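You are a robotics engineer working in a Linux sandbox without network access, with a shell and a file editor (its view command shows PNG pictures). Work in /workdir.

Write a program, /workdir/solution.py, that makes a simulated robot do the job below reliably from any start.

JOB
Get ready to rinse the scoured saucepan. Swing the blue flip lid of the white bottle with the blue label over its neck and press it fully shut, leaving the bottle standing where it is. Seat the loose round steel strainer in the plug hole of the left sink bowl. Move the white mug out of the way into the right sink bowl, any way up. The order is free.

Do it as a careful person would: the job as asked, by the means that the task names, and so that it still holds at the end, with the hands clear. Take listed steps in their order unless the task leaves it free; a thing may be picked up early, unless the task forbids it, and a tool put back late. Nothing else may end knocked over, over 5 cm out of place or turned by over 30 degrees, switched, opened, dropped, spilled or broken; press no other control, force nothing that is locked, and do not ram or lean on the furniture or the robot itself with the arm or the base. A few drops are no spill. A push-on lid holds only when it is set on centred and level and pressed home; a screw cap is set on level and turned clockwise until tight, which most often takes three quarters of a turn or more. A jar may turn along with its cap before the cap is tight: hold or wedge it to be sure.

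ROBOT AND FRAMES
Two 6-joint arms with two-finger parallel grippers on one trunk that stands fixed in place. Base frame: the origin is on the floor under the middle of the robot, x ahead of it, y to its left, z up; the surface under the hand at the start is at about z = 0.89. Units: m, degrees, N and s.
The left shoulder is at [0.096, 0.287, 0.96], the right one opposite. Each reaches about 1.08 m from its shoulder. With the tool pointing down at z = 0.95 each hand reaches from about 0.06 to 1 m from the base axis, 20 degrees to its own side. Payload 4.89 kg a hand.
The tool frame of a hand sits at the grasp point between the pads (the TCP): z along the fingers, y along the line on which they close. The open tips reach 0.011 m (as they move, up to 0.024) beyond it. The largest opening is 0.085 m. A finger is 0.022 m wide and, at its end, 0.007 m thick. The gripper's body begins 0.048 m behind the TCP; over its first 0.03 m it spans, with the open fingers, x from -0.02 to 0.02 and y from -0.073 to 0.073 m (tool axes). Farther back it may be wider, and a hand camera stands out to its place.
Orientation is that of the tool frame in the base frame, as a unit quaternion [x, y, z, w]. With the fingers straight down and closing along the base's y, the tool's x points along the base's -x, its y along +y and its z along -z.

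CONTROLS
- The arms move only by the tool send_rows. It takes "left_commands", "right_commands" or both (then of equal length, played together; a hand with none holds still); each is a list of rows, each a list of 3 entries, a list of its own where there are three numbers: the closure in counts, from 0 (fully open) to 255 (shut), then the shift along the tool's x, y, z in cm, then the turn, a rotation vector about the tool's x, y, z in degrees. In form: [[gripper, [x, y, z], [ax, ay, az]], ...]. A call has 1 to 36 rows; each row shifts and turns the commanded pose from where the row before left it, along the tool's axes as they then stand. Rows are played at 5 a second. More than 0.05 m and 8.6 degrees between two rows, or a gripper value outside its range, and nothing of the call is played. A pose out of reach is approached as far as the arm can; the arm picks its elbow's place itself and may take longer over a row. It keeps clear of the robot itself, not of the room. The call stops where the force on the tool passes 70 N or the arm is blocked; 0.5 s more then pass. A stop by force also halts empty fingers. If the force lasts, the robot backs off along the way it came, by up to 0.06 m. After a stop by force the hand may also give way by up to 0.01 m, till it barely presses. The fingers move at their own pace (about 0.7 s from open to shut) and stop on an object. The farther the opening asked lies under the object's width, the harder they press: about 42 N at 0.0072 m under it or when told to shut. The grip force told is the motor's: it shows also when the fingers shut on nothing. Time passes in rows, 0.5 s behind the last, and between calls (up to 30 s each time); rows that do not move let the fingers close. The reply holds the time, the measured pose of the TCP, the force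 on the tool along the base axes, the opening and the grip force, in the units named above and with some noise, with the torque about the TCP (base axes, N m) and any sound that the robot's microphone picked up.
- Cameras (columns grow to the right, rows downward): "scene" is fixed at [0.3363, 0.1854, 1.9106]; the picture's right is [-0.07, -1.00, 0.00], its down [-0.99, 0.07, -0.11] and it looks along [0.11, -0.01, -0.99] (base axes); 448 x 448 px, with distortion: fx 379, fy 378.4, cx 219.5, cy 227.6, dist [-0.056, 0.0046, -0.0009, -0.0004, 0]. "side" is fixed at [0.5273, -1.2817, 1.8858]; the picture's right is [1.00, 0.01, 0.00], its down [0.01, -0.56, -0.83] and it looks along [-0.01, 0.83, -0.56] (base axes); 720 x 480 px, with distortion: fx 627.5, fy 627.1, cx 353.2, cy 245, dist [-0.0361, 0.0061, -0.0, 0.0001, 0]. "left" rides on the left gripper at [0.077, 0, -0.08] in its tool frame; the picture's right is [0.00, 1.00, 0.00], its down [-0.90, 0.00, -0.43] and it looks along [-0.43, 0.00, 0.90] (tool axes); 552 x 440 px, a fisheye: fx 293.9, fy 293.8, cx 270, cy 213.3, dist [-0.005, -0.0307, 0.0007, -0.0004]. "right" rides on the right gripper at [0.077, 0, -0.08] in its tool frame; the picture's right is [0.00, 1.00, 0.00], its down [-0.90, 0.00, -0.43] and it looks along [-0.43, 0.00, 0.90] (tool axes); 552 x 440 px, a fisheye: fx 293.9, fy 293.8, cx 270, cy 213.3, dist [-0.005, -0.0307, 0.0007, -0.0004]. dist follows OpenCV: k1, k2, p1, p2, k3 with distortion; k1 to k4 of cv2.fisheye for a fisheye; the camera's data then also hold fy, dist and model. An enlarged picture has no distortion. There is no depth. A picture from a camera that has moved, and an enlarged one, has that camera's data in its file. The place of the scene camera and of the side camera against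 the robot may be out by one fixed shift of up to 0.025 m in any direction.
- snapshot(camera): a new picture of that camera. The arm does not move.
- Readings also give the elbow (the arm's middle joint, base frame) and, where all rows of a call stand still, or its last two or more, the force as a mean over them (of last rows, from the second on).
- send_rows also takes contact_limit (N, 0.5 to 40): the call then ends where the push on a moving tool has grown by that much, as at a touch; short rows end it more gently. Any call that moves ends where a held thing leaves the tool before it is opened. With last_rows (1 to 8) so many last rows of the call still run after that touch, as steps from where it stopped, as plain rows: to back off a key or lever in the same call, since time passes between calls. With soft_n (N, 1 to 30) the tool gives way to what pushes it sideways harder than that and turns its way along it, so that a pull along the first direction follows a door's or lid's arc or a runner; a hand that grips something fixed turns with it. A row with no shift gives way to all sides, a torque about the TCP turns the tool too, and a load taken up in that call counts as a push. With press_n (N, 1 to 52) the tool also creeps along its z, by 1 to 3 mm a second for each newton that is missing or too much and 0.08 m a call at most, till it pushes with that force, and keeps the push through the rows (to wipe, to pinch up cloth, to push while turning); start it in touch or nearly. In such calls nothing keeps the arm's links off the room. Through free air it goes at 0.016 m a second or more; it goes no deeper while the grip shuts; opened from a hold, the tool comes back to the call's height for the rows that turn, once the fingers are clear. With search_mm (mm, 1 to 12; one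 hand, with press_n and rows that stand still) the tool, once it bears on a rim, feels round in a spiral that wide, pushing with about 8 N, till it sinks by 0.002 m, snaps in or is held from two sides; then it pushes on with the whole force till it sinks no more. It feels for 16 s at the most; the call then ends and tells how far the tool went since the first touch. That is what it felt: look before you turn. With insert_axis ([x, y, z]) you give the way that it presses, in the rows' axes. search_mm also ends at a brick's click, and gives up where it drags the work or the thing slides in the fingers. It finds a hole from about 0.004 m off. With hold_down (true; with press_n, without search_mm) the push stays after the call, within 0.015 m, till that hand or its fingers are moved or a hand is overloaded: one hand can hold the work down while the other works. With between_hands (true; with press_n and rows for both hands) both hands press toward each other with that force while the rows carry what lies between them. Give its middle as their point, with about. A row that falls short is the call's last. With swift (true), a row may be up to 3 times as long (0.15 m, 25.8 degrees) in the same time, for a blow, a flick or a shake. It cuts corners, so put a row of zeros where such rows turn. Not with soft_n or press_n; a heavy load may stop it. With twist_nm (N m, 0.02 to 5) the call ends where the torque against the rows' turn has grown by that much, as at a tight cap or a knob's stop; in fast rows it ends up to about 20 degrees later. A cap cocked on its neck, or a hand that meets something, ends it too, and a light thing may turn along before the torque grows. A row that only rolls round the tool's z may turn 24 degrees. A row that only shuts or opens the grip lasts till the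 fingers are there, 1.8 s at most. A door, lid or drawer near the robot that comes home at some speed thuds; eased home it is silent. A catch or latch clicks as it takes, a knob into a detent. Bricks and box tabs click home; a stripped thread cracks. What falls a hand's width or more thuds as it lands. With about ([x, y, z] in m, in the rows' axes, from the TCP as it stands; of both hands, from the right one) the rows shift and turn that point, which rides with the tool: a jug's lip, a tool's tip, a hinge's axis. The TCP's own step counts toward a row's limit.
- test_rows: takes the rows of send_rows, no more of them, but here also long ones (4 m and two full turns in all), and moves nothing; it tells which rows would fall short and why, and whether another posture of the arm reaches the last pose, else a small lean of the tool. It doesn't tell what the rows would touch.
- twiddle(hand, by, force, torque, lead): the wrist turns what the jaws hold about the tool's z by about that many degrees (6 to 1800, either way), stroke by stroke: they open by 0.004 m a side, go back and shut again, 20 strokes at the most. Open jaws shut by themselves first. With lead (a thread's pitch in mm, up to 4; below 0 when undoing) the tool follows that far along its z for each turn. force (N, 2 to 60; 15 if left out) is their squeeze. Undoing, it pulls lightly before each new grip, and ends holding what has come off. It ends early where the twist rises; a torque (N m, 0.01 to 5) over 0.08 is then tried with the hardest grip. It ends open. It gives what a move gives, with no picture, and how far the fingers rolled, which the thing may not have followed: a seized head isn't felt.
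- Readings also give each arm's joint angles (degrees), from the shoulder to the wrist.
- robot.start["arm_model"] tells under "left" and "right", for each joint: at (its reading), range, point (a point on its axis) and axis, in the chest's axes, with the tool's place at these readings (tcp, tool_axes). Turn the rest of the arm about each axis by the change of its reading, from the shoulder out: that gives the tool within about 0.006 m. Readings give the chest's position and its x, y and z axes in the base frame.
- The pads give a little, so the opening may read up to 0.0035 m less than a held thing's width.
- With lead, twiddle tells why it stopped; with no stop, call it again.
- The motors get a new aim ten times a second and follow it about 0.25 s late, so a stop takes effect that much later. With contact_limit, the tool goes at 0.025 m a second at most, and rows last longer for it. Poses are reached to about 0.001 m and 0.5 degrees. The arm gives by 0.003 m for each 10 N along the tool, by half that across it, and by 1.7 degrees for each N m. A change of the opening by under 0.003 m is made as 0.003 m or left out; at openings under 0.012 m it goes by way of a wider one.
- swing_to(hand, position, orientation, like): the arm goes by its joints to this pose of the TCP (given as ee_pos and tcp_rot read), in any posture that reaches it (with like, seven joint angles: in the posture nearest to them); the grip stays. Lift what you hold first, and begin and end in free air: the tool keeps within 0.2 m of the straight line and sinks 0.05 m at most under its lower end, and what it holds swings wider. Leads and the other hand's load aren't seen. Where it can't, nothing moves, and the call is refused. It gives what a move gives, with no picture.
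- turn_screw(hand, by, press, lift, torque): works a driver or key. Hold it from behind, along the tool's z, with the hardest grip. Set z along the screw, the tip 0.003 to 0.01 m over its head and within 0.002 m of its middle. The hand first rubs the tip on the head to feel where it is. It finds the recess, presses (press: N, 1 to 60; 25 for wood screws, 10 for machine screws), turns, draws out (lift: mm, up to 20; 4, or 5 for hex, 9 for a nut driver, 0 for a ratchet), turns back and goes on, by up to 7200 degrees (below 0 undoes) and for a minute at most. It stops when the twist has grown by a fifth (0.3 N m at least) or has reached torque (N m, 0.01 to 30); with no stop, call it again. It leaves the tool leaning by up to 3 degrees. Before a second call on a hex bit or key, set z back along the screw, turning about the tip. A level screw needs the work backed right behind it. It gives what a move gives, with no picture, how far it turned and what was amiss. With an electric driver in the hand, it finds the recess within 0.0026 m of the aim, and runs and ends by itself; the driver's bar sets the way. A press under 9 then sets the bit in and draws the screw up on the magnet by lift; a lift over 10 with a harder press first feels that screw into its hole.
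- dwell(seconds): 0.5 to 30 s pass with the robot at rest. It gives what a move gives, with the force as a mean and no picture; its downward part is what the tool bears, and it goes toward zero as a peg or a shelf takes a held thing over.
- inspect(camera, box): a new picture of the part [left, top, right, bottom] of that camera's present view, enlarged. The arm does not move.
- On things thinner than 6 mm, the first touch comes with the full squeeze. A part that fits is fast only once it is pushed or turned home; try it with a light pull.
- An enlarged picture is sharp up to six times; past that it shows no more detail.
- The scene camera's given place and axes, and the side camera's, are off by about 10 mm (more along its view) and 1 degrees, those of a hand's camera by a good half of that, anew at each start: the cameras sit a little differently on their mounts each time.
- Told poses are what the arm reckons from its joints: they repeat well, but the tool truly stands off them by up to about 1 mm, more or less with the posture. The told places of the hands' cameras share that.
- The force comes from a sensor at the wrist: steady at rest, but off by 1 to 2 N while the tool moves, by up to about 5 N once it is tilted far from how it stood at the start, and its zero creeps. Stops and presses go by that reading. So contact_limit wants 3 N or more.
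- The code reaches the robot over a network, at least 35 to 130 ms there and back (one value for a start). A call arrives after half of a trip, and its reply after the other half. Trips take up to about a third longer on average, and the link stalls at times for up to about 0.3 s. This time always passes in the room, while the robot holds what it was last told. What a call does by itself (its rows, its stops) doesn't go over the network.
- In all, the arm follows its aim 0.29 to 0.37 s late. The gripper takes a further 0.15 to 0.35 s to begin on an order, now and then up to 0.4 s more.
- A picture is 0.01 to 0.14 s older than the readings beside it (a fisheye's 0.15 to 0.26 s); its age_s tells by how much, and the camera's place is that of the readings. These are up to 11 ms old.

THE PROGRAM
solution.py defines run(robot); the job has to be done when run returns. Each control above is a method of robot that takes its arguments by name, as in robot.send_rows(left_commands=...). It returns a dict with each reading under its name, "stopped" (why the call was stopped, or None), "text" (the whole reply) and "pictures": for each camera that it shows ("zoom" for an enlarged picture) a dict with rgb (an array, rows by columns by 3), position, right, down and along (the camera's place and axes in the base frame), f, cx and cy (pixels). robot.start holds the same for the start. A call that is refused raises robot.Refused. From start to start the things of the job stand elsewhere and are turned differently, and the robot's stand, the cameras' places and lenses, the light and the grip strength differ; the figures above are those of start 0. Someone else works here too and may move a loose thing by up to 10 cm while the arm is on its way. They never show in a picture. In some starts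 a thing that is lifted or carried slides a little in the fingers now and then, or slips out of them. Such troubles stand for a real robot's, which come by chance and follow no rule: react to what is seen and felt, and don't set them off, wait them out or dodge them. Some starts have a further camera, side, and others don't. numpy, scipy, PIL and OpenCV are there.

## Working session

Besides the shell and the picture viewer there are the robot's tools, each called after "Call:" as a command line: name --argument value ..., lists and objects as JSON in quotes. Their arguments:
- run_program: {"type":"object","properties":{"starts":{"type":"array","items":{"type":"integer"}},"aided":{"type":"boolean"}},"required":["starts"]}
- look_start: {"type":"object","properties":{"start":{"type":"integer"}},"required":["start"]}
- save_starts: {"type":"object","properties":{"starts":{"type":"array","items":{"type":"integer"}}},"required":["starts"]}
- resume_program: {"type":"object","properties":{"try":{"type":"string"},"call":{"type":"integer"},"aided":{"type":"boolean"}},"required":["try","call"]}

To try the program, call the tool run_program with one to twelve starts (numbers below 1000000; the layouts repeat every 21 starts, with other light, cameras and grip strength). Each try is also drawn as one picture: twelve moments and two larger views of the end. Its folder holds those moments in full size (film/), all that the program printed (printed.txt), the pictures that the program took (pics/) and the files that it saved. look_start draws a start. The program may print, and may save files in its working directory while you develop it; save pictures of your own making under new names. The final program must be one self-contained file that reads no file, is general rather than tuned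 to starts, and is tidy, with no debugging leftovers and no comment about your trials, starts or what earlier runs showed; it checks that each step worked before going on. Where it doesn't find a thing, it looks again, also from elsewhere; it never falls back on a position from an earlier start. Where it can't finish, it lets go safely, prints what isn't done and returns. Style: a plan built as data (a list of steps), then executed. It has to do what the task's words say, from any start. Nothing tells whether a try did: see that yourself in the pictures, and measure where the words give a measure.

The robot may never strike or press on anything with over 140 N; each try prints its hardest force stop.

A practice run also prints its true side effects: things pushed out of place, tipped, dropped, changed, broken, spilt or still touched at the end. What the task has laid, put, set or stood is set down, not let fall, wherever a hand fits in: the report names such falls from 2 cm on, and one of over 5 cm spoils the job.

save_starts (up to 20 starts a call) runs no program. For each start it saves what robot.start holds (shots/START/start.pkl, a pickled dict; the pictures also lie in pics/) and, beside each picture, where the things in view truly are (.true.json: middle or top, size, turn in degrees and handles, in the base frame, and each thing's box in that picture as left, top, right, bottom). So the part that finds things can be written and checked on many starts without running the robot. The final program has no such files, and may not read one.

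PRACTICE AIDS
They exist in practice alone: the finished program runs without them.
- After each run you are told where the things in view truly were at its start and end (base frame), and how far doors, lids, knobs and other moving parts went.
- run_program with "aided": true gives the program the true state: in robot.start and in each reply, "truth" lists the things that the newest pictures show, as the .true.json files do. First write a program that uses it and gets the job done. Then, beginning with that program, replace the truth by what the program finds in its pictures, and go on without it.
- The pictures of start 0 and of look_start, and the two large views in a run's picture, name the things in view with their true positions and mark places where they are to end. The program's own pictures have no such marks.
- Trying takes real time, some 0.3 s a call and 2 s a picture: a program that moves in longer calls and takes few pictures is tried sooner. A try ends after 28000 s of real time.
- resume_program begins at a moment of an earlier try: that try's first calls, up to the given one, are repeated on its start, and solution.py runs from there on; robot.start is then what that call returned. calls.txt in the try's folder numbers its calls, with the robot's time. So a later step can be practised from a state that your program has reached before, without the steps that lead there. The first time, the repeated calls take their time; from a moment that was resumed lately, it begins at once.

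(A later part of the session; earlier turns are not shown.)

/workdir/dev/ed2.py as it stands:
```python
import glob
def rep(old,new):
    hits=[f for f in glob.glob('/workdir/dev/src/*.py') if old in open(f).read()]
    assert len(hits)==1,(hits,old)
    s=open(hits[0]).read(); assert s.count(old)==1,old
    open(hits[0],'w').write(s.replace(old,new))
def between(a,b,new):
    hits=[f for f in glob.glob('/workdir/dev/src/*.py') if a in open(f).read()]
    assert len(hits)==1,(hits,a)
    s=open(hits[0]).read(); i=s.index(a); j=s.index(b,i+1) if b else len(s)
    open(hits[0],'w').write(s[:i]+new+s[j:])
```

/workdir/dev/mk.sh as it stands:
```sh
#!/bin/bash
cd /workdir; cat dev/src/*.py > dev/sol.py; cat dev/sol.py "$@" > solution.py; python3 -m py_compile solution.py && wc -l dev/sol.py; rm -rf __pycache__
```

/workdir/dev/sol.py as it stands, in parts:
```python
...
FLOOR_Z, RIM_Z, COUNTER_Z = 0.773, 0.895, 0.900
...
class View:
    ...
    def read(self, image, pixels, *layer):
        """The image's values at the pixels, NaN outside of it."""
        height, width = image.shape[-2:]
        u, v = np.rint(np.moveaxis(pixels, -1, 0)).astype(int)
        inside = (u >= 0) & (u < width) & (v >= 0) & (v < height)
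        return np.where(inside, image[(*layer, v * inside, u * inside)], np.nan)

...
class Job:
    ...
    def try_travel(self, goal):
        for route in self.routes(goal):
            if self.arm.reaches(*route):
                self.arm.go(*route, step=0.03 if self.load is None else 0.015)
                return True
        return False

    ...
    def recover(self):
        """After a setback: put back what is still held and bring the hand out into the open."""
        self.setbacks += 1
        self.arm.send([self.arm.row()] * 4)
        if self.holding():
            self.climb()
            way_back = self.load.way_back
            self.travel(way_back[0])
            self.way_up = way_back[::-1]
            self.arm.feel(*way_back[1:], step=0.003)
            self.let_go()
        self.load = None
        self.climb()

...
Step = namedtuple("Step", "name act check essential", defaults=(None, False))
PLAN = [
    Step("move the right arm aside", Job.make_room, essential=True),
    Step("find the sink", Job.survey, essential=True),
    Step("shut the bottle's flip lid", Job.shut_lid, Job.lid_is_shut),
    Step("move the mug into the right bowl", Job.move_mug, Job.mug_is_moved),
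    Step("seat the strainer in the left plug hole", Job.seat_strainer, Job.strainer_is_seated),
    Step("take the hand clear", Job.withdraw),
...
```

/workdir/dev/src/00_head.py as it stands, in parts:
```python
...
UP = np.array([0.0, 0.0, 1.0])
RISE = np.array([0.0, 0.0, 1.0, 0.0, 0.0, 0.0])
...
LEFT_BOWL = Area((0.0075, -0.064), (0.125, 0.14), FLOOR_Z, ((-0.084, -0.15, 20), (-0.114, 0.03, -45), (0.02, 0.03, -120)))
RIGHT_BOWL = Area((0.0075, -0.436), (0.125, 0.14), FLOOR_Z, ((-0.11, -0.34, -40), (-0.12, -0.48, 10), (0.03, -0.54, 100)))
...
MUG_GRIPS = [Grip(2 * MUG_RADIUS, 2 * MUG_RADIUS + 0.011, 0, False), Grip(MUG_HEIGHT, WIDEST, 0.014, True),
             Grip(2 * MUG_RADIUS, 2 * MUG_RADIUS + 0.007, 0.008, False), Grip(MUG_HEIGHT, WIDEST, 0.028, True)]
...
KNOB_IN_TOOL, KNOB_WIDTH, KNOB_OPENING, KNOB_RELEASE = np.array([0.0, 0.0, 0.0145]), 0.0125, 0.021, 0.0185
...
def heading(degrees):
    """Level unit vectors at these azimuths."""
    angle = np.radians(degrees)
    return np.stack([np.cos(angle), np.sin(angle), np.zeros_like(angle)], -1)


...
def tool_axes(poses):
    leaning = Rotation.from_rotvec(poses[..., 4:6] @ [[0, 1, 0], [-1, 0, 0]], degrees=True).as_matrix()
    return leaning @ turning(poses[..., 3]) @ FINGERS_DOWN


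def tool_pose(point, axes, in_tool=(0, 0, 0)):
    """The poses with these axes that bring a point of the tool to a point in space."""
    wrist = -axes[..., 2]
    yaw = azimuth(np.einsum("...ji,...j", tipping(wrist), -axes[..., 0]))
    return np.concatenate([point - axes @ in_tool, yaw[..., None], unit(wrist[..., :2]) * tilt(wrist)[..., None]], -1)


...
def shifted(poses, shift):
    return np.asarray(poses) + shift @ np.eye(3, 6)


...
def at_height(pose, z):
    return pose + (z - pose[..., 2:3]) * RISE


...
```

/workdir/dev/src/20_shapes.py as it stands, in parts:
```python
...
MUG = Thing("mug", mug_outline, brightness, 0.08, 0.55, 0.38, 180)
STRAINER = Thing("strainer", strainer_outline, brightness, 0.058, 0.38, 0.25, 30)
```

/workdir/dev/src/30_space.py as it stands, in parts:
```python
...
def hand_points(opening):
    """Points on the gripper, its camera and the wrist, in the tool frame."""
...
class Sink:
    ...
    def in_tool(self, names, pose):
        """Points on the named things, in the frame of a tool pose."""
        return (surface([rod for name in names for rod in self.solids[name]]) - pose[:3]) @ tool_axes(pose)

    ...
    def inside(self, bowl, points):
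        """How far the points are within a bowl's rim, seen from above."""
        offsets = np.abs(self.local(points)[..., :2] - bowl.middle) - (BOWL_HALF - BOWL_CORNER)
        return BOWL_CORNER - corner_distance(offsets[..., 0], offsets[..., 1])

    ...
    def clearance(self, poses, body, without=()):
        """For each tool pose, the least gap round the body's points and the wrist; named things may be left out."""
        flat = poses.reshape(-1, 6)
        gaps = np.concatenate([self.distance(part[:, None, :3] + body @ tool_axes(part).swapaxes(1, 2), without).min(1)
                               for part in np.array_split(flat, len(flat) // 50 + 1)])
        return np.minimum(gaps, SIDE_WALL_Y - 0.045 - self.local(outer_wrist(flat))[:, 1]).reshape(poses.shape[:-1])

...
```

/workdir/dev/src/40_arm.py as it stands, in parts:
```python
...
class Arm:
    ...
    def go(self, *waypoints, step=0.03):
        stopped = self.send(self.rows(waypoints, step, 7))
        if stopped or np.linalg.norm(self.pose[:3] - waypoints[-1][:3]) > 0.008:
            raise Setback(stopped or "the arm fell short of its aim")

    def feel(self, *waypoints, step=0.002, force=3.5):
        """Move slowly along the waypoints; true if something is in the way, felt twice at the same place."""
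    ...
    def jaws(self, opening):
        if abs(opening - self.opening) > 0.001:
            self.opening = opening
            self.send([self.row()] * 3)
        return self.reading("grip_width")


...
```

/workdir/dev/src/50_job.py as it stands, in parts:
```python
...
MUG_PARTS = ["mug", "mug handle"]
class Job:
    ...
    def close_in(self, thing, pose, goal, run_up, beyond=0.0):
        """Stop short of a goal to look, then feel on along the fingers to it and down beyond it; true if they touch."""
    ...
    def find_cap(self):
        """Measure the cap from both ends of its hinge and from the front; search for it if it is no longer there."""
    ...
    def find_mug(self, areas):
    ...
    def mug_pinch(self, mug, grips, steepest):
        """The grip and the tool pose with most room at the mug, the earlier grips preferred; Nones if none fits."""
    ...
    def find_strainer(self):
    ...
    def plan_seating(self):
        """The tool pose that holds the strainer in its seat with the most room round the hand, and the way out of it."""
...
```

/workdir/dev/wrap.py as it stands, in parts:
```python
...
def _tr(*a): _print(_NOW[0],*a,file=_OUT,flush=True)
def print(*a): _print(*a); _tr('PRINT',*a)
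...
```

View /workdir/dev/a.png

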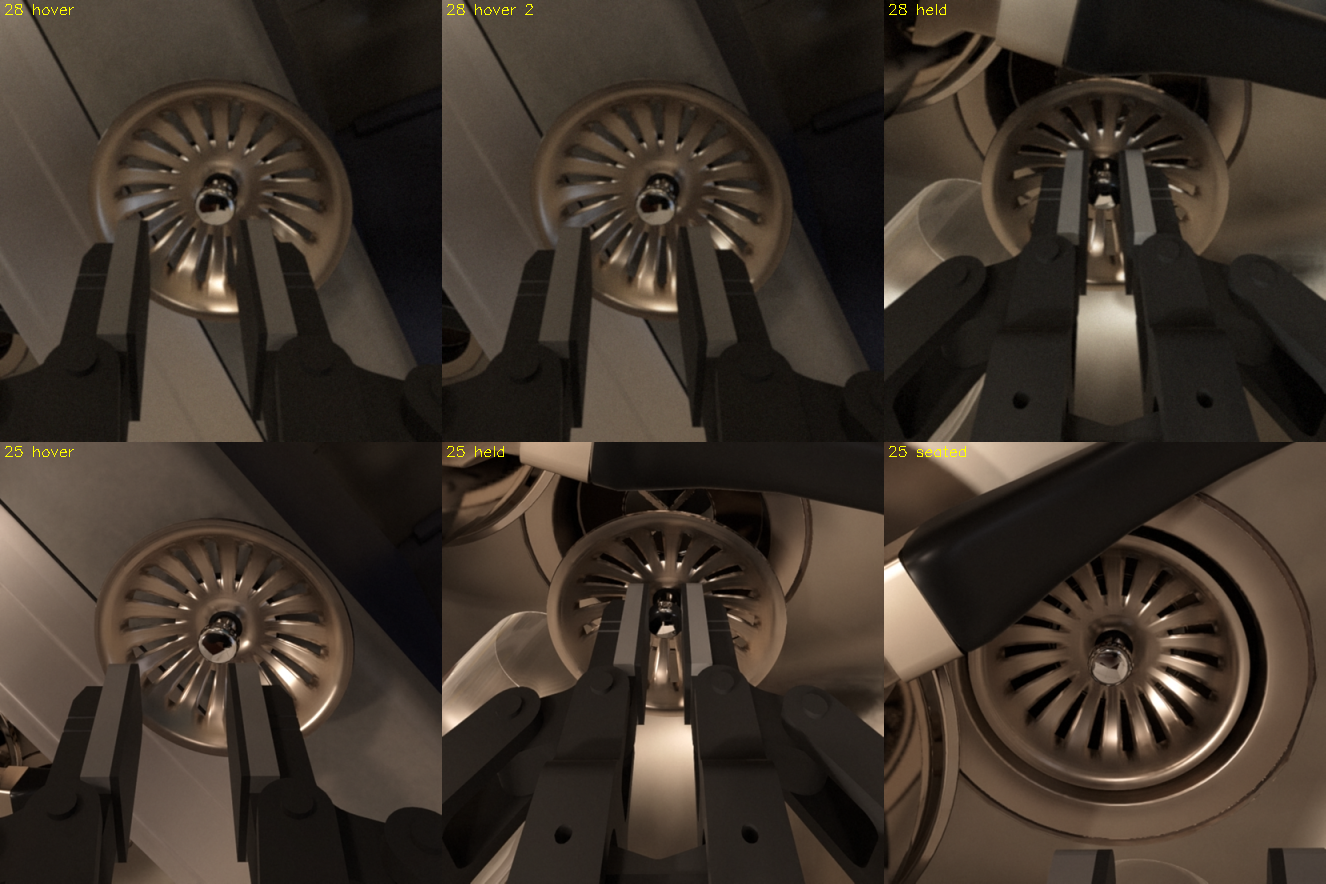

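```bash
cd /workdir; cat > dev/x4.py <<'E'

def _g(s,k): return np.random.default_rng(int(abs(s.camera.correction[0])*1e9)+k)
def _xb(s):
    g=_g(s,0); A=s.arm; c=s.find_cap()
    while True:
        d=g.uniform(.04,.1)*heading(g.uniform(0,360)); q=c[:3]+d
        if s.sink.inside(RIGHT_BOWL,q)>.062 and np.hypot(*(q-s.sink.right_hole)[:2])>.085 and d[1]<0: break
    p=np.r_[c[:2],c[2]+.008,0,0,-12]; p[1]-=.003; A.jaws(.05); A.go(at_height(p,1.12)); A.feel(p+.04*RISE,step=.005); A.feel(p); A.jaws(0); A.go(A.pose+.006*RISE,step=.002)
    A.go(shifted(A.pose,d),step=.006); A.feel(A.pose-.012*RISE); A.jaws(.05); A.go(at_height(A.pose,1.12),step=.01); _tr('MOVED bottle',d)
def _xm(s):
    g=_g(s,1); A=s.arm; mug=s.find_mug([LEFT_BOWL]); grip,grasp=s.mug_pinch(mug,MUG_GRIPS,42)
    body=np.vstack([hand_points(grip.opening), s.sink.in_tool(MUG_PARTS, grasp)])
    for _ in range(3000):
        d=g.uniform(.025,.1)*heading(g.uniform(0,360))
        if s.sink.clearance(shifted(grasp,d+.012*UP),body,MUG_PARTS)>.0005: break
    else: return
    A.jaws(grip.opening); s.close_in(MUG,mug,grasp,.04); A.jaws(0); A.go(A.pose+.006*RISE,step=.002); A.feel(shifted(A.pose,d),step=.004); A.feel(A.pose-.012*RISE); A.jaws(grip.opening); A.feel(at_height(A.pose,.96),step=.005); s.way_up=[]; _tr('MOVED mug',d)
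def _xs(s):
    g=_g(s,2); A=s.arm; st=s.find_strainer(); seated,_=s.plan_seating()
    d=np.array([g.uniform(0,.05),g.choice([-1,1])*g.uniform(.06,.1),0]); p=tool_pose(st[:3],tool_axes(np.array([0,0,0,-20,8,-8.])),KNOB_IN_TOOL)
    A.jaws(.021); s.close_in(STRAINER,st,p,0,.009); A.jaws(0); A.go(A.pose+.008*RISE,step=.002); A.go(shifted(A.pose,d),step=.006); A.feel(A.pose-.02*RISE); A.jaws(.021); A.go(at_height(A.pose,1.0),step=.01); s.way_up=[]; _tr('MOVED strainer',d)
PLAN[2:2]=[Step('xb',_xb),Step('xm',_xm),Step('xs',_xs)]
E
dev/mk.sh dev/wrap.py dev/x4.py
```

```text
1251 dev/sol.py
```

Call:
run_program --starts '[24,26,27,32,35]' --aided true

```text
start 24: the program ran to its end; ended at 602 s after 358 calls; force stops 0; side effects: cream cleaner was pushed out of place; picture: runs/023_start24/film.png
truly, at the start (base frame, m): cream cleaner flip lid middle [0.623, 0.07, 0.995], turned to 120.0 degrees (shut 0.0, open 150.0); sink strainer middle [0.275, 0.368, 0.91], turned -90.0 degrees; mug middle [0.46, 0.308, 0.813], turned 102.0 degrees; right sink bowl top [0.544, -0.001, 0.773], turned -90.0 degrees; sponge middle [0.45, -0.295, 0.916]; dish rack middle [0.678, -0.59, 0.966], turned -90.0 degrees; steel scourer middle [0.563, -0.294, 0.915]; washing-up liquid middle [0.665, -0.295, 1.012], turned -15.0 degrees; drip tray middle [0.678, -0.59, 0.906], turned -90.0 degrees; tap spout middle [0.641, 0.244, 0.954], turned to 0.0 degrees (shut 0.0, open 113.0); tap lever middle [0.671, 0.17, 0.988], turned to -0.0 degrees (shut 0.0, open 24.0); tap heat control middle [0.683, 0.181, 0.963], turned to 45.0 degrees (shut 45.0, open -45.0); dishwasher program dial middle [0.255, -0.56, 0.777], turned to 0.0 degrees (shut 0.0, open 240.0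)
truly, at the end (base frame, m): cream cleaner flip lid middle [0.627, -0.034, 0.983], turned to -0.0 degrees (shut 0.0, open 150.0); sink strainer middle [0.534, 0.435, 0.759], turned -73.0 degrees; left plug hole top [0.534, 0.435, 0.749], turned -90.0 degrees; mug middle [0.461, 0.076, 0.814], turned 100.0 degrees; right sink bowl top [0.544, -0.001, 0.773], turned -90.0 degrees; tap lever middle [0.671, 0.17, 0.988], turned to -0.0 degrees (shut 0.0, open 24.0); tap spout middle [0.641, 0.244, 0.954], turned to 0.0 degrees (shut 0.0, open 113.0); tap heat control middle [0.683, 0.181, 0.963], turned to 45.0 degrees (shut 45.0, open -45.0); sponge middle [0.45, -0.295, 0.916]; cream cleaner middle [0.627, -0.034, 0.876], turned -82.0 degrees; dishwasher program dial middle [0.255, -0.56, 0.777], turned to 0.0 degrees (shut 0.0, open 240.0); steel scourer middle [0.563, -0.294, 0.915]; saucepan middle [0.538, 0.372, 0.818], turned 134.0 degrees; dish rack middle [0.678, -0.59, 0.966], turned -90.0 degrees; washing-up liquid middle [0.665, -0.295, 1.012], turned -15.0 degrees; drip tray middle [0.678, -0.59, 0.906], turned -90.0 degrees
truly, parts that move: cream cleaner flip lid turns from 0 (shut) to 150 (open) degrees: 120 at the start, -0 to 120.1 on the way, -0 at the end; tap spout turns from 0 (shut) to 113 (open) degrees: 0 at the start, 0 to 0 on the way, 0 at the end; tap lever turns from 0 (shut) to 24 (open) degrees: -0 at the start, -0 to -0 on the way, -0 at the end; tap heat control turns from 45 (shut) to -45 (open) degrees: 45 at the start, 45 to 45 on the way, 45 at the end; dishwasher program dial turns from 0 (shut) to 240 (open) degrees: 0 at the start, 0 to 0 on the way, 0 at the end; soap pump slides from 0 (shut) to 13 (open) mm: -0 at the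 start, -0 to -0 on the way, -0 at the end; left sink cupboard door turns from 0 (shut) to 80 (open) degrees: 0 at the start, 0 to 0 on the way, 0 at the end; lamp switch turns from -8 (shut) to 8 (open) degrees: 8 at the start, 8 to 8 on the way, 8 at the end
xb: stopped in row 12 (left hand): the held thing left the tool; the commanded pose is now the measured one
All done.

start 26: the program ran to its end; ended at 537 s after 311 calls; force stops 0; side effects: none; picture: runs/023_start26/film.png
truly, at the start (base frame, m): cream cleaner flip lid middle [0.673, 0.02, 0.995], turned to 120.0 degrees (shut 0.0, open 150.0); sink strainer middle [0.325, 0.318, 0.91], turned -90.0 degrees; left plug hole top [0.584, 0.385, 0.749], turned -90.0 degrees; mug middle [0.51, 0.258, 0.813], turned 102.0 degrees; right sink bowl top [0.594, -0.051, 0.773], turned -90.0 degrees; tap spout middle [0.691, 0.194, 0.954], turned to 0.0 degrees (shut 0.0, open 113.0); sponge middle [0.5, -0.345, 0.916]; saucepan middle [0.588, 0.322, 0.818], turned 134.0 degrees; tap lever middle [0.721, 0.12, 0.988], turned to -0.0 degrees (shut 0.0, open 24.0); drinking glass middle [0.665, 0.419, 0.829], turned -90.0 degrees; steel scourer middle [0.613, -0.344, 0.915]; tap heat control middle [0.733, 0.131, 0.963], turned to 45.0 degrees (shut 45.0, open -45.0); dish rack middle [0.728, -0.64, 0.966], turned -90.0 degrees; washing-up liquid middle [0.715, -0.345, 1.012], turned -15.0 degrees; drip tray middle [0.728, -0.64, 0.906], turned -90.0 degrees
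truly, at the end (base frame, m): cream cleaner flip lid middle [0.682, -0.002, 0.983], turned to -0.0 degrees (shut 0.0, open 150.0); sink strainer middle [0.583, 0.386, 0.759], turned -89.0 degrees; left plug hole top [0.584, 0.385, 0.749], turned -90.0 degrees; mug middle [0.512, 0.025, 0.814], turned 103.0 degrees; right sink bowl top [0.594, -0.051, 0.773], turned -90.0 degrees; tap spout middle [0.691, 0.194, 0.954], turned to 0.0 degrees (shut 0.0, open 113.0); tap lever middle [0.721, 0.12, 0.988], turned to -0.0 degrees (shut 0.0, open 24.0); sponge middle [0.5, -0.345, 0.916]; tap heat control middle [0.733, 0.131, 0.963], turned to 45.0 degrees (shut 45.0, open -45.0); saucepan middle [0.588, 0.322, 0.818], turned 134.0 degrees; dishwasher program dial middle [0.305, -0.61, 0.777], turned to 0.0 degrees (shut 0.0, open 240.0); cream cleaner middle [0.683, -0.002, 0.876], turned -90.0 degrees; steel scourer middle [0.613, -0.344, 0.915]; washing-up liquid middle [0.715, -0.345, 1.012], turned -15.0 degrees
truly, parts that move: cream cleaner flip lid turns from 0 (shut) to 150 (open) degrees: 120 at the start, -0 to 120 on the way, -0 at the end; tap spout turns from 0 (shut) to 113 (open) degrees: 0 at the start, 0 to 0 on the way, 0 at the end; tap lever turns from 0 (shut) to 24 (open) degrees: -0 at the start, -0 to -0 on the way, -0 at the end; tap heat control turns from 45 (shut) to -45 (open) degrees: 45 at the start, 45 to 45 on the way, 45 at the end; soap pump slides from 0 (shut) to 13 (open) mm: -0 at the start, -0 to -0 on the way, -0 at the end; left sink cupboard door turns from 0 (shut) to 80 (open) degrees: 0 at the start, 0 to 0 on the way, 0 at the end; lamp switch turns from -8 (shut) to 8 (open) degrees: 8 at the start, 8 to 8 on the way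, 8 at the end; dishwasher program dial turns from 0 (shut) to 240 (open) degrees: 0 at the start, 0 to 0 on the way, 0 at the end
All done.

start 27: the program ran to its end; ended at 542 s after 315 calls; force stops 0; side effects: none; picture: runs/023_start27/film.png
truly, at the start (base frame, m): cream cleaner flip lid middle [0.623, 0.02, 0.995], turned to 120.0 degrees (shut 0.0, open 150.0); sink strainer middle [0.275, 0.318, 0.91], turned -90.0 degrees; left plug hole top [0.534, 0.385, 0.749], turned -90.0 degrees; mug middle [0.46, 0.258, 0.813], turned 102.0 degrees; right sink bowl top [0.544, -0.051, 0.773], turned -90.0 degrees; tap spout middle [0.641, 0.194, 0.954], turned to 0.0 degrees (shut 0.0, open 113.0); drinking glass middle [0.615, 0.419, 0.829], turned -90.0 degrees; tap lever middle [0.671, 0.12, 0.988], turned to -0.0 degrees (shut 0.0, open 24.0); saucepan middle [0.538, 0.322, 0.818], turned 134.0 degrees; tap heat control middle [0.683, 0.131, 0.963], turned to 45.0 degrees (shut 45.0, open -45.0); cream cleaner middle [0.59, 0.02, 0.876], turned -90.0 degrees; sponge middle [0.45, -0.345, 0.916]
truly, at the end (base frame, m): cream cleaner flip lid middle [0.549, 0.001, 0.983], turned to -0.0 degrees (shut 0.0, open 150.0); sink strainer middle [0.531, 0.386, 0.759], turned -58.0 degrees; left plug hole top [0.534, 0.385, 0.749], turned -90.0 degrees; mug middle [0.462, -0.02, 0.814], turned 104.0 degrees; right sink bowl top [0.544, -0.051, 0.773], turned -90.0 degrees; tap lever middle [0.671, 0.12, 0.988], turned to -0.0 degrees (shut 0.0, open 24.0); tap spout middle [0.641, 0.194, 0.954], turned to 0.0 degrees (shut 0.0, open 113.0); tap heat control middle [0.683, 0.131, 0.963], turned to 45.0 degrees (shut 45.0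, open -45.0); sponge middle [0.45, -0.345, 0.916]; cream cleaner middle [0.549, 0.001, 0.876], turned -90.0 degrees; steel scourer middle [0.563, -0.344, 0.915]; saucepan middle [0.538, 0.322, 0.818], turned 134.0 degrees; washing-up liquid middle [0.665, -0.345, 1.012], turned -15.0 degrees; dish rack middle [0.678, -0.64, 0.966], turned -90.0 degrees; drinking glass middle [0.615, 0.419, 0.829], turned -90.0 degrees; drip tray middle [0.678, -0.64, 0.906], turned -90.0 degrees
truly, parts that move: cream cleaner flip lid turns from 0 (shut) to 150 (open) degrees: 120 at the start, -0 to 120 on the way, -0 at the end; tap spout turns from 0 (shut) to 113 (open) degrees: 0 at the start, 0 to 0 on the way, 0 at the end; tap lever turns from 0 (shut) to 24 (open) degrees: -0 at the start, -0 to -0 on the way, -0 at the end; tap heat control turns from 45 (shut) to -45 (open) degrees: 45 at the start, 45 to 45 on the way, 45 at the end; soap pump slides from 0 (shut) to 13 (open) mm: -0 at the start, -0 to -0 on the way, -0 at the end; left sink cupboard door turns from 0 (shut) to 80 (open) degrees: 0 at the start, 0 to 0 on the way, 0 at the end; lamp switch turns from -8 (shut) to 8 (open) degrees: 8 at the start, 8 to 8 on the way, 8 at the end; right sink cupboard door turns from 0 (shut) to 108 (open) degrees: 0 at the start, 0 to 0 on the way, 0 at the end
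All done.

start 32: the program ran to its end; ended at 535 s after 315 calls; force stops 0; side effects: none; picture: runs/023_start32/film.png
truly, at the start (base frame, m): cream cleaner flip lid middle [0.623, 0.07, 0.995], turned to 120.0 degrees (shut 0.0, open 150.0); sink strainer middle [0.275, 0.368, 0.91], turned -90.0 degrees; left plug hole top [0.534, 0.435, 0.749], turned -90.0 degrees; mug middle [0.46, 0.308, 0.813], turned 102.0 degrees; right sink bowl top [0.544, -0.001, 0.773], turned -90.0 degrees; tap spout middle [0.641, 0.244, 0.954], turned to 0.0 degrees (shut 0.0, open 113.0); saucepan middle [0.538, 0.372, 0.818], turned 134.0 degrees; tap lever middle [0.671, 0.17, 0.988], turned to -0.0 degrees (shut 0.0, open 24.0); sponge middle [0.45, -0.295, 0.916]; drinking glass middle [0.615, 0.469, 0.829], turned -90.0 degrees; tap heat control middle [0.683, 0.181, 0.963], turned to 45.0 degrees (shut 45.0, open -45.0)
truly, at the end (base frame, m): 
truly, parts that move: cream cleaner flip lid turns from 0 (shut) to 150 (open) degrees: 120 at the start, -0 to 120 on the way, -0 at the end; tap spout turns from 0 (shut) to 113 (open) degrees: 0 at the start, 0 to 0 on the way, 0 at the end; tap lever turns from 0 (shut) to 24 (open) degrees: -0 at the start, -0 to -0 on the way, -0 at the end; tap heat control turns from 45 (shut) to -45 (open) degrees: 45 at the start, 45 to 45 on the way, 45 at the end; dishwasher program dial turns from 0 (shut) to 240 (open) degrees: 0 at the start, 0 to 0 on the way, 0 at the end; soap pump slides from 0 (shut) to 13 (open) mm: -0 at the start, -0 to -0 on the way, -0 at the end; left sink cupboard door turns from 0 (shut) to 80 (open) degrees: 0 at the start, 0 to 0 on the way, 0 at the end
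All done.

start 35: the program ran to its end; ended at 515 s after 311 calls; force stops 0; side effects: none; picture: runs/023_start35/film.png
truly, at the start (base frame, m): cream cleaner flip lid middle [0.623, 0.07, 0.995], turned to 120.0 degrees (shut 0.0, open 150.0); sink strainer middle [0.275, 0.368, 0.91], turned -90.0 degrees; left plug hole top [0.534, 0.435, 0.749], turned -90.0 degrees; mug middle [0.46, 0.308, 0.813], turned 102.0 degrees; right sink bowl top [0.544, -0.001, 0.773], turned -90.0 degrees; tap spout middle [0.641, 0.244, 0.954], turned to 0.0 degrees (shut 0.0, open 113.0); drinking glass middle [0.615, 0.469, 0.829], turned -90.0 degrees; saucepan middle [0.538, 0.372, 0.818], turned 134.0 degrees; tap lever middle [0.671, 0.17, 0.988], turned to -0.0 degrees (shut 0.0, open 24.0); tap heat control middle [0.683, 0.181, 0.963], turned to 45.0 degrees (shut 45.0, open -45.0); sponge middle [0.45, -0.295, 0.916]; dish rack middle [0.678, -0.59, 0.966], turned -90.0 degrees; steel scourer middle [0.563, -0.294, 0.915]; washing-up liquid middle [0.665, -0.295, 1.012], turned -15.0 degrees; drip tray middle [0.678, -0.59, 0.906], turned -90.0 degrees
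truly, at the end (base frame, m): 
truly, parts that move: cream cleaner flip lid turns from 0 (shut) to 150 (open) degrees: 120 at the start, -0 to 120 on the way, -0 at the end; tap spout turns from 0 (shut) to 113 (open) degrees: 0 at the start, 0 to 0 on the way, 0 at the end; tap lever turns from 0 (shut) to 24 (open) degrees: -0 at the start, -0 to -0 on the way, -0 at the end; tap heat control turns from 45 (shut) to -45 (open) degrees: 45 at the start, 45 to 45 on the way, 45 at the end; soap pump slides from 0 (shut) to 13 (open) mm: -0 at the start, -0 to -0 on the way, -0 at the end; left sink cupboard door turns from 0 (shut) to 80 (open) degrees: 0 at the start, 0 to 0 on the way, 0 at the end; lamp switch turns from -8 (shut) to 8 (open) degrees: 8 at the start, 8 to 8 on the way, 8 at the end
All done.
```

```bash
cd /workdir; for s in 24 26 27 32 35; do f=runs/023_start$s/trace.txt; grep MOVED $f | tr -s ' ' | cut -d' ' -f3- | tr '\n' ';'; echo " leant $(grep -c leant $f)"; grep "strainer_at_hole" $f | tail -1 | tr -s ' ' | cut -c50-; grep "press_n" $f | tail -1 | tr -s ' '| cut -c1-170; done
python3 - <<'E'
import glob,re,collections,numpy as np
D=collections.defaultdict(list)
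for f in glob.glob('/workdir/runs/02*/trace.txt')+glob.glob('/workdir/runs/017*/trace.txt'):
    for l in open(f):
        w=l.split()
        if len(w)>3 and w[1]=='fit' and not ('017' in f and 'strainer' in l): D[w[2],w[3]].append(float(w[-2]))
for k,v in D.items(): print(k,len(v),np.percentile(v,[0,5,25,50,100]).round(2))
E
```

```text
bottle [ 0.0284 -0.067 0. ];mug [-0.024 0.0564 0. ];strainer [0.0107 0.0896 0. ]; leant 0
64, 65] [ 0.5346 0.4351 0.769 -0.0198 -0.0165 1. ] 0.49 0.7s
399.9 [ 0.6225 -0.0353 1.0123] w 0.0 [-3.2, 1.8, 29.7] {'press_n': 30} {'heard': 'click'} flip lid [0.628, -0.034, 0.983] y-0 t0
bottle [ 0.0414 -0.0214 0. ];mug [-0.0032 0.0748 0. ];strainer [ 0.0083 -0.0785 0. ]; leant 0
55, 56] [0.5824 0.3845 0.7694 0.005 0.0011 1. ] 0.56 0.8s
328.2 [ 0.677 -0.002 1.0115] w 0.0 [-3.2, 1.1, 19.6] {'press_n': 20} {'heard': 'click'}
bottle [-0.0415 -0.0176 0. ];mug [-0.0256 0.0359 0. ];strainer [0.0342 0.0766 0. ]; leant 0
55, 56] [0.5308 0.3864 0.7698 0.0135 0.0024 1. ] 0.52 0.6s
331.4 [0.5438 0.0019 1.0118] w 0.0 [-3.0, 2.5, 29.7] {'press_n': 30} {'heard': 'click'} flip lid [0.549, 0.001, 0.983] y-0 t0
bottle [-0.0346 -0.0234 0. ];mug [-0.0121 0.0735 0. ];strainer [0.0073 0.0934 0. ]; leant 0
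55, 56] [ 0.5333 0.434 0.7697 -0.0064 -0.0153 1. ] 0.53 0.6s
330.8 [0.5533 0.0459 1.0115] w 0.0 [-3.7, 0.3, 30.1] {'press_n': 30} {'heard': 'click'} flip lid [0.556, 0.046, 0.983] y-0 t0
bottle [ 0.0264 -0.0347 0. ];mug [-0.0072 0.0546 0. ];strainer [ 0.0413 -0.0717 0. ]; leant 0
55, 56] [ 0.5323 0.4343 0.7703 0.0067 -0.034 1. ] 0.5 0.6s
315.4 [0.6112 0.0343 1.0114] w 0.0 [-2.3, 1.7, 20.4] {'press_n': 20} {'heard': 'click'} flip lid [0.616, 0.035, 0.983] y-0 t0
('survey', 'hole_outline') 30 [0.9  0.91 0.96 0.97 1.  ]
('sight_hole', 'hole_outline') 180 [0.92 0.93 0.95 0.97 1.  ]
('study_left_bowl', 'hole_outline') 184 [0.28 0.38 0.56 0.58 0.7 ]
('study_left_bowl', 'pan_outline') 184 [0.74 0.79 0.82 0.84 0.9 ]
('study_left_bowl', 'pan_handle_outline') 184 [0.24 0.38 0.53 0.56 0.64]
('study_left_bowl', 'glass_outline') 184 [0.4  0.44 0.46 0.49 0.53]
('spot_cap', 'flip_cap_outline') 36 [0.55 0.55 0.59 0.61 0.69]
('search', 'mug_outline') 240 [0.14 0.18 0.35 0.61 0.8 ]
('confirm', 'mug_outline') 55 [0.16 0.39 0.6  0.76 0.83]
('search', 'strainer_outline') 343 [0.07 0.09 0.16 0.28 0.65]
('confirm', 'strainer_outline') 37 [0.13 0.51 0.58 0.61 0.71]
('strainer_in_hand', 'strainer_outline') 15 [0.31 0.31 0.36 0.38 0.42]
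('strainer_at_hole', 'strainer_outline') 20 [0.42 0.43 0.48 0.5  0.58]
('find_cap', 'flip_cap_outline') 38 [0.19 0.21 0.6  0.66 0.73]
('confirm', 'flip_cap_outline') 18 [0.6  0.61 0.65 0.67 0.69]
```

```bash
cd /workdir/dev; python3 - <<'E'
from ed2 import *
between('''            way_back = self.load.way_back
''','''            self.way_up = way_back[::-1]''','''            way_back = self.load.way_back
            if not self.try_travel(way_back[0]):
                way_back = [self.arm.pose, at_height(self.arm.pose, FLOOR_Z)]
''')
rep('"""After a setback: put back what is still held and bring the hand out into the open."""','"""After a setback: put back what is still held, or else set it straight down, and come out into the open."""')
rep('''    Step("seat the strainer''','''    Step("see that the bottle still stands", Job.find_cap),
    Step("seat the strainer''')
E
./mk.sh; awk 'length>120{print FNR": "$0}' sol.py; python3 -m pyflakes sol.py 2>&1 | head; python3 - <<'E'
import re,ast
s=open('/workdir/dev/sol.py').read(); t=ast.parse(s)
names={n.name for n in ast.walk(t) if isinstance(n,(ast.FunctionDef,ast.ClassDef))}|{n.id for n in ast.walk(t) if isinstance(n,ast.Name) and isinstance(n.ctx,ast.Store)}
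print([n for n in names if len(re.findall(r'\b'+n+r'\b',s))<2])
E
```

```text
1253 dev/sol.py
38: LEFT_BOWL = Area((0.0075, -0.064), (0.125, 0.14), FLOOR_Z, ((-0.084, -0.15, 20), (-0.114, 0.03, -45), (0.02, 0.03, -120)))
39: RIGHT_BOWL = Area((0.0075, -0.436), (0.125, 0.14), FLOOR_Z, ((-0.11, -0.34, -40), (-0.12, -0.48, 10), (0.03, -0.54, 100)))
211:         along, across = (np.fmax(0, 1 - (np.minimum(self.read(self.edge_distance, pixels, k % self.DIRECTIONS), reach) / reach) ** 2)
242:     for tolerance, width, count in zip(np.geomspace(coarse, fine, rounds), np.geomspace(1, 0.15 * fine / coarse, rounds),
275:     weight = behind * visible.any(1, keepdims=True) * np.linalg.norm(np.cross(near, sight), axis=1, keepdims=True) / radius
277:                   *(line(centres + way * side - 0.85 * near, centres + way * side + 0.85 * near, 8, weight) for way in (1, -1)))
324:     points, tangents, weights = joined(*(drum(centres, axes, CAP_RADIUS, length, eye) for centres, axes, length in parts))
345:     """The corners of the handle. Poses are the mug's centre, its axis toward its base, and the way its handle points."""
352:     return joined(*(line(start + way * side, end + way * side, 4) for start, end, side in zip(bow, bow[1:], sides) for way in (1, -1)))
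449:     return np.concatenate([finger, finger * [1, -1, 1], *wrist, box_edges((-0.02, 0.02), (-0.035, 0.035), (-0.1, -0.048)),
501:         wall = np.maximum(self.inside(LEFT_BOWL, points), self.inside(RIGHT_BOWL, points)) - 0.1 * np.maximum(RIM_Z - z, 0)
504:         nearest = np.minimum(corner_distance(np.maximum(hollow, drain), z - RIM_Z), SIDE_WALL_Y - self.local(points)[..., 1])
518:         """The clearest way up from a low pose, with a sidestep if something overhangs it; gives it and its clearance."""
519:         options = np.vstack([np.zeros(3), lattice([0.009, 0.018, 0.03, 0.045], np.arange(0, 360, 22.5), [0, WRIST_LEVER])])
584:             legs = [np.linalg.norm(np.linspace(a, b)[:, :3] - touched, axis=1).min() for a, b in zip(corners, remaining)]
632:         """Find the correction under which all sightings of a hole, in the camera's axes, agree; gives the hole's place."""
678:             front = [np.r_[self.sink.place(np.minimum(self.sink.local(end[:3]), [-0.13, 0, height])), end[3:]] for end in ends]
791:         return self.sink.place(lattice(*(around(middle, half, step) for middle, half in zip(area.middle, area.half)), z))
832:         hole, mark = fit(hole_outline, [view], lattice(around(0.57, 0.2, 0.005), around(-0.1, 0.2, 0.005), FLOOR_Z), [0.003, 0.003, 0.005])
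840:             views = self.views([(hole + offset, yaw) for offset, yaw in stations], hole, 0.1 if stations is high else 0.065)
877:         guesses = np.vstack([lattice(*spot, np.arange(0, 360, 15), np.arange(0, 151, 15)) for spot in spots[np.argsort(-blue)[:25]]])
911:         arc = LID_REACH * heading(angles)[:, :2] + np.column_stack([np.full(len(angles), 0.007), 0.012 * np.maximum(angles / 90 - 2, -1)])
915:         strokes = np.array([tool_pose(tips, np.tile(turning(cap[3] + side) @ FINGERS_DOWN, (len(tips), 1, 1)), fingertip_reach(0) * UP)
947:         A tipped find has to show in new pictures too. `height` tells how far the centre is above the ground for an axis.
961:         tips = [(angle, count) for angle, count in ((0, 1), (25, 8), (50, 15), (70, 18), (90, 19)) if angle < thing.steepest]
963:         finds = [(*fit(thing.outline, views, rests(area, axes, 0.008), freedom, 0.007, keep=60), views) for area, views in looks]
997:             along, across = (np.zeros(1), axis[None]) if grip.endwise else (np.linspace(-0.028, 0.028, 6), spokes(axis, 48)[:24])
1004:             options.append((grip, poses, room - 0.002 * rank - 0.15 * off_centre - 1.5e-4 * lean(poses) - 1e-5 * np.abs(poses[:, 3])))
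1009:         """Set the fingertips on a mug that lies where the jaws can't get round it, and slide it to where there is room."""
1010:         grip, touch = self.mug_pinch(mug, [Grip(gap, gap, fingertip_reach(gap) + np.sqrt(MUG_RADIUS ** 2 - gap ** 2 / 4), False)
1035:         """The tool pose that sets the held mug down on the right bowl's floor, clear of the bottle and the plug hole."""
1038:         spots = spots[(self.sink.inside(RIGHT_BOWL, spots) > 0.075) & (np.hypot(*(spots - self.sink.right_hole).T[:2]) > 0.095)]
1099:                                   lambda axis: np.hypot(STRAINER_HEIGHT * axis[2], STRAINER_RADIUS * np.hypot(*axis[:2])))
1110:         start = self.reachable(poses, self.merits(poses, hand_points(0), 0.006, rises=(0, 0.03, 0.06, 0.1)) - 1e-4 * lean(poses))[0]
1131:             self.nudge_pan(centre + 0.16 * heading(pan[2]) - 0.0105 * aside + 0.015 * UP, 1.25 * (overhang + 0.008) * aside)
1137:         """The tool pose that holds the strainer in its seat with the most room round the hand, and the way out of it."""
1140:         aside = self.sink.way_out(upright, surface(strainer_solid(np.r_[0, 0, 0, -UP])), RIM_Z, ["strainer"])[0][-2] - upright
1174:         strainer, mark = fit(strainer_outline, [self.camera.view(knob, STRAINER.extent)], guesses, [0.001, 0.001, 0.001, 0.05, 0.05, 0], 0.002, 0.0006)
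python3.13: No module named pyflakes
[]
```

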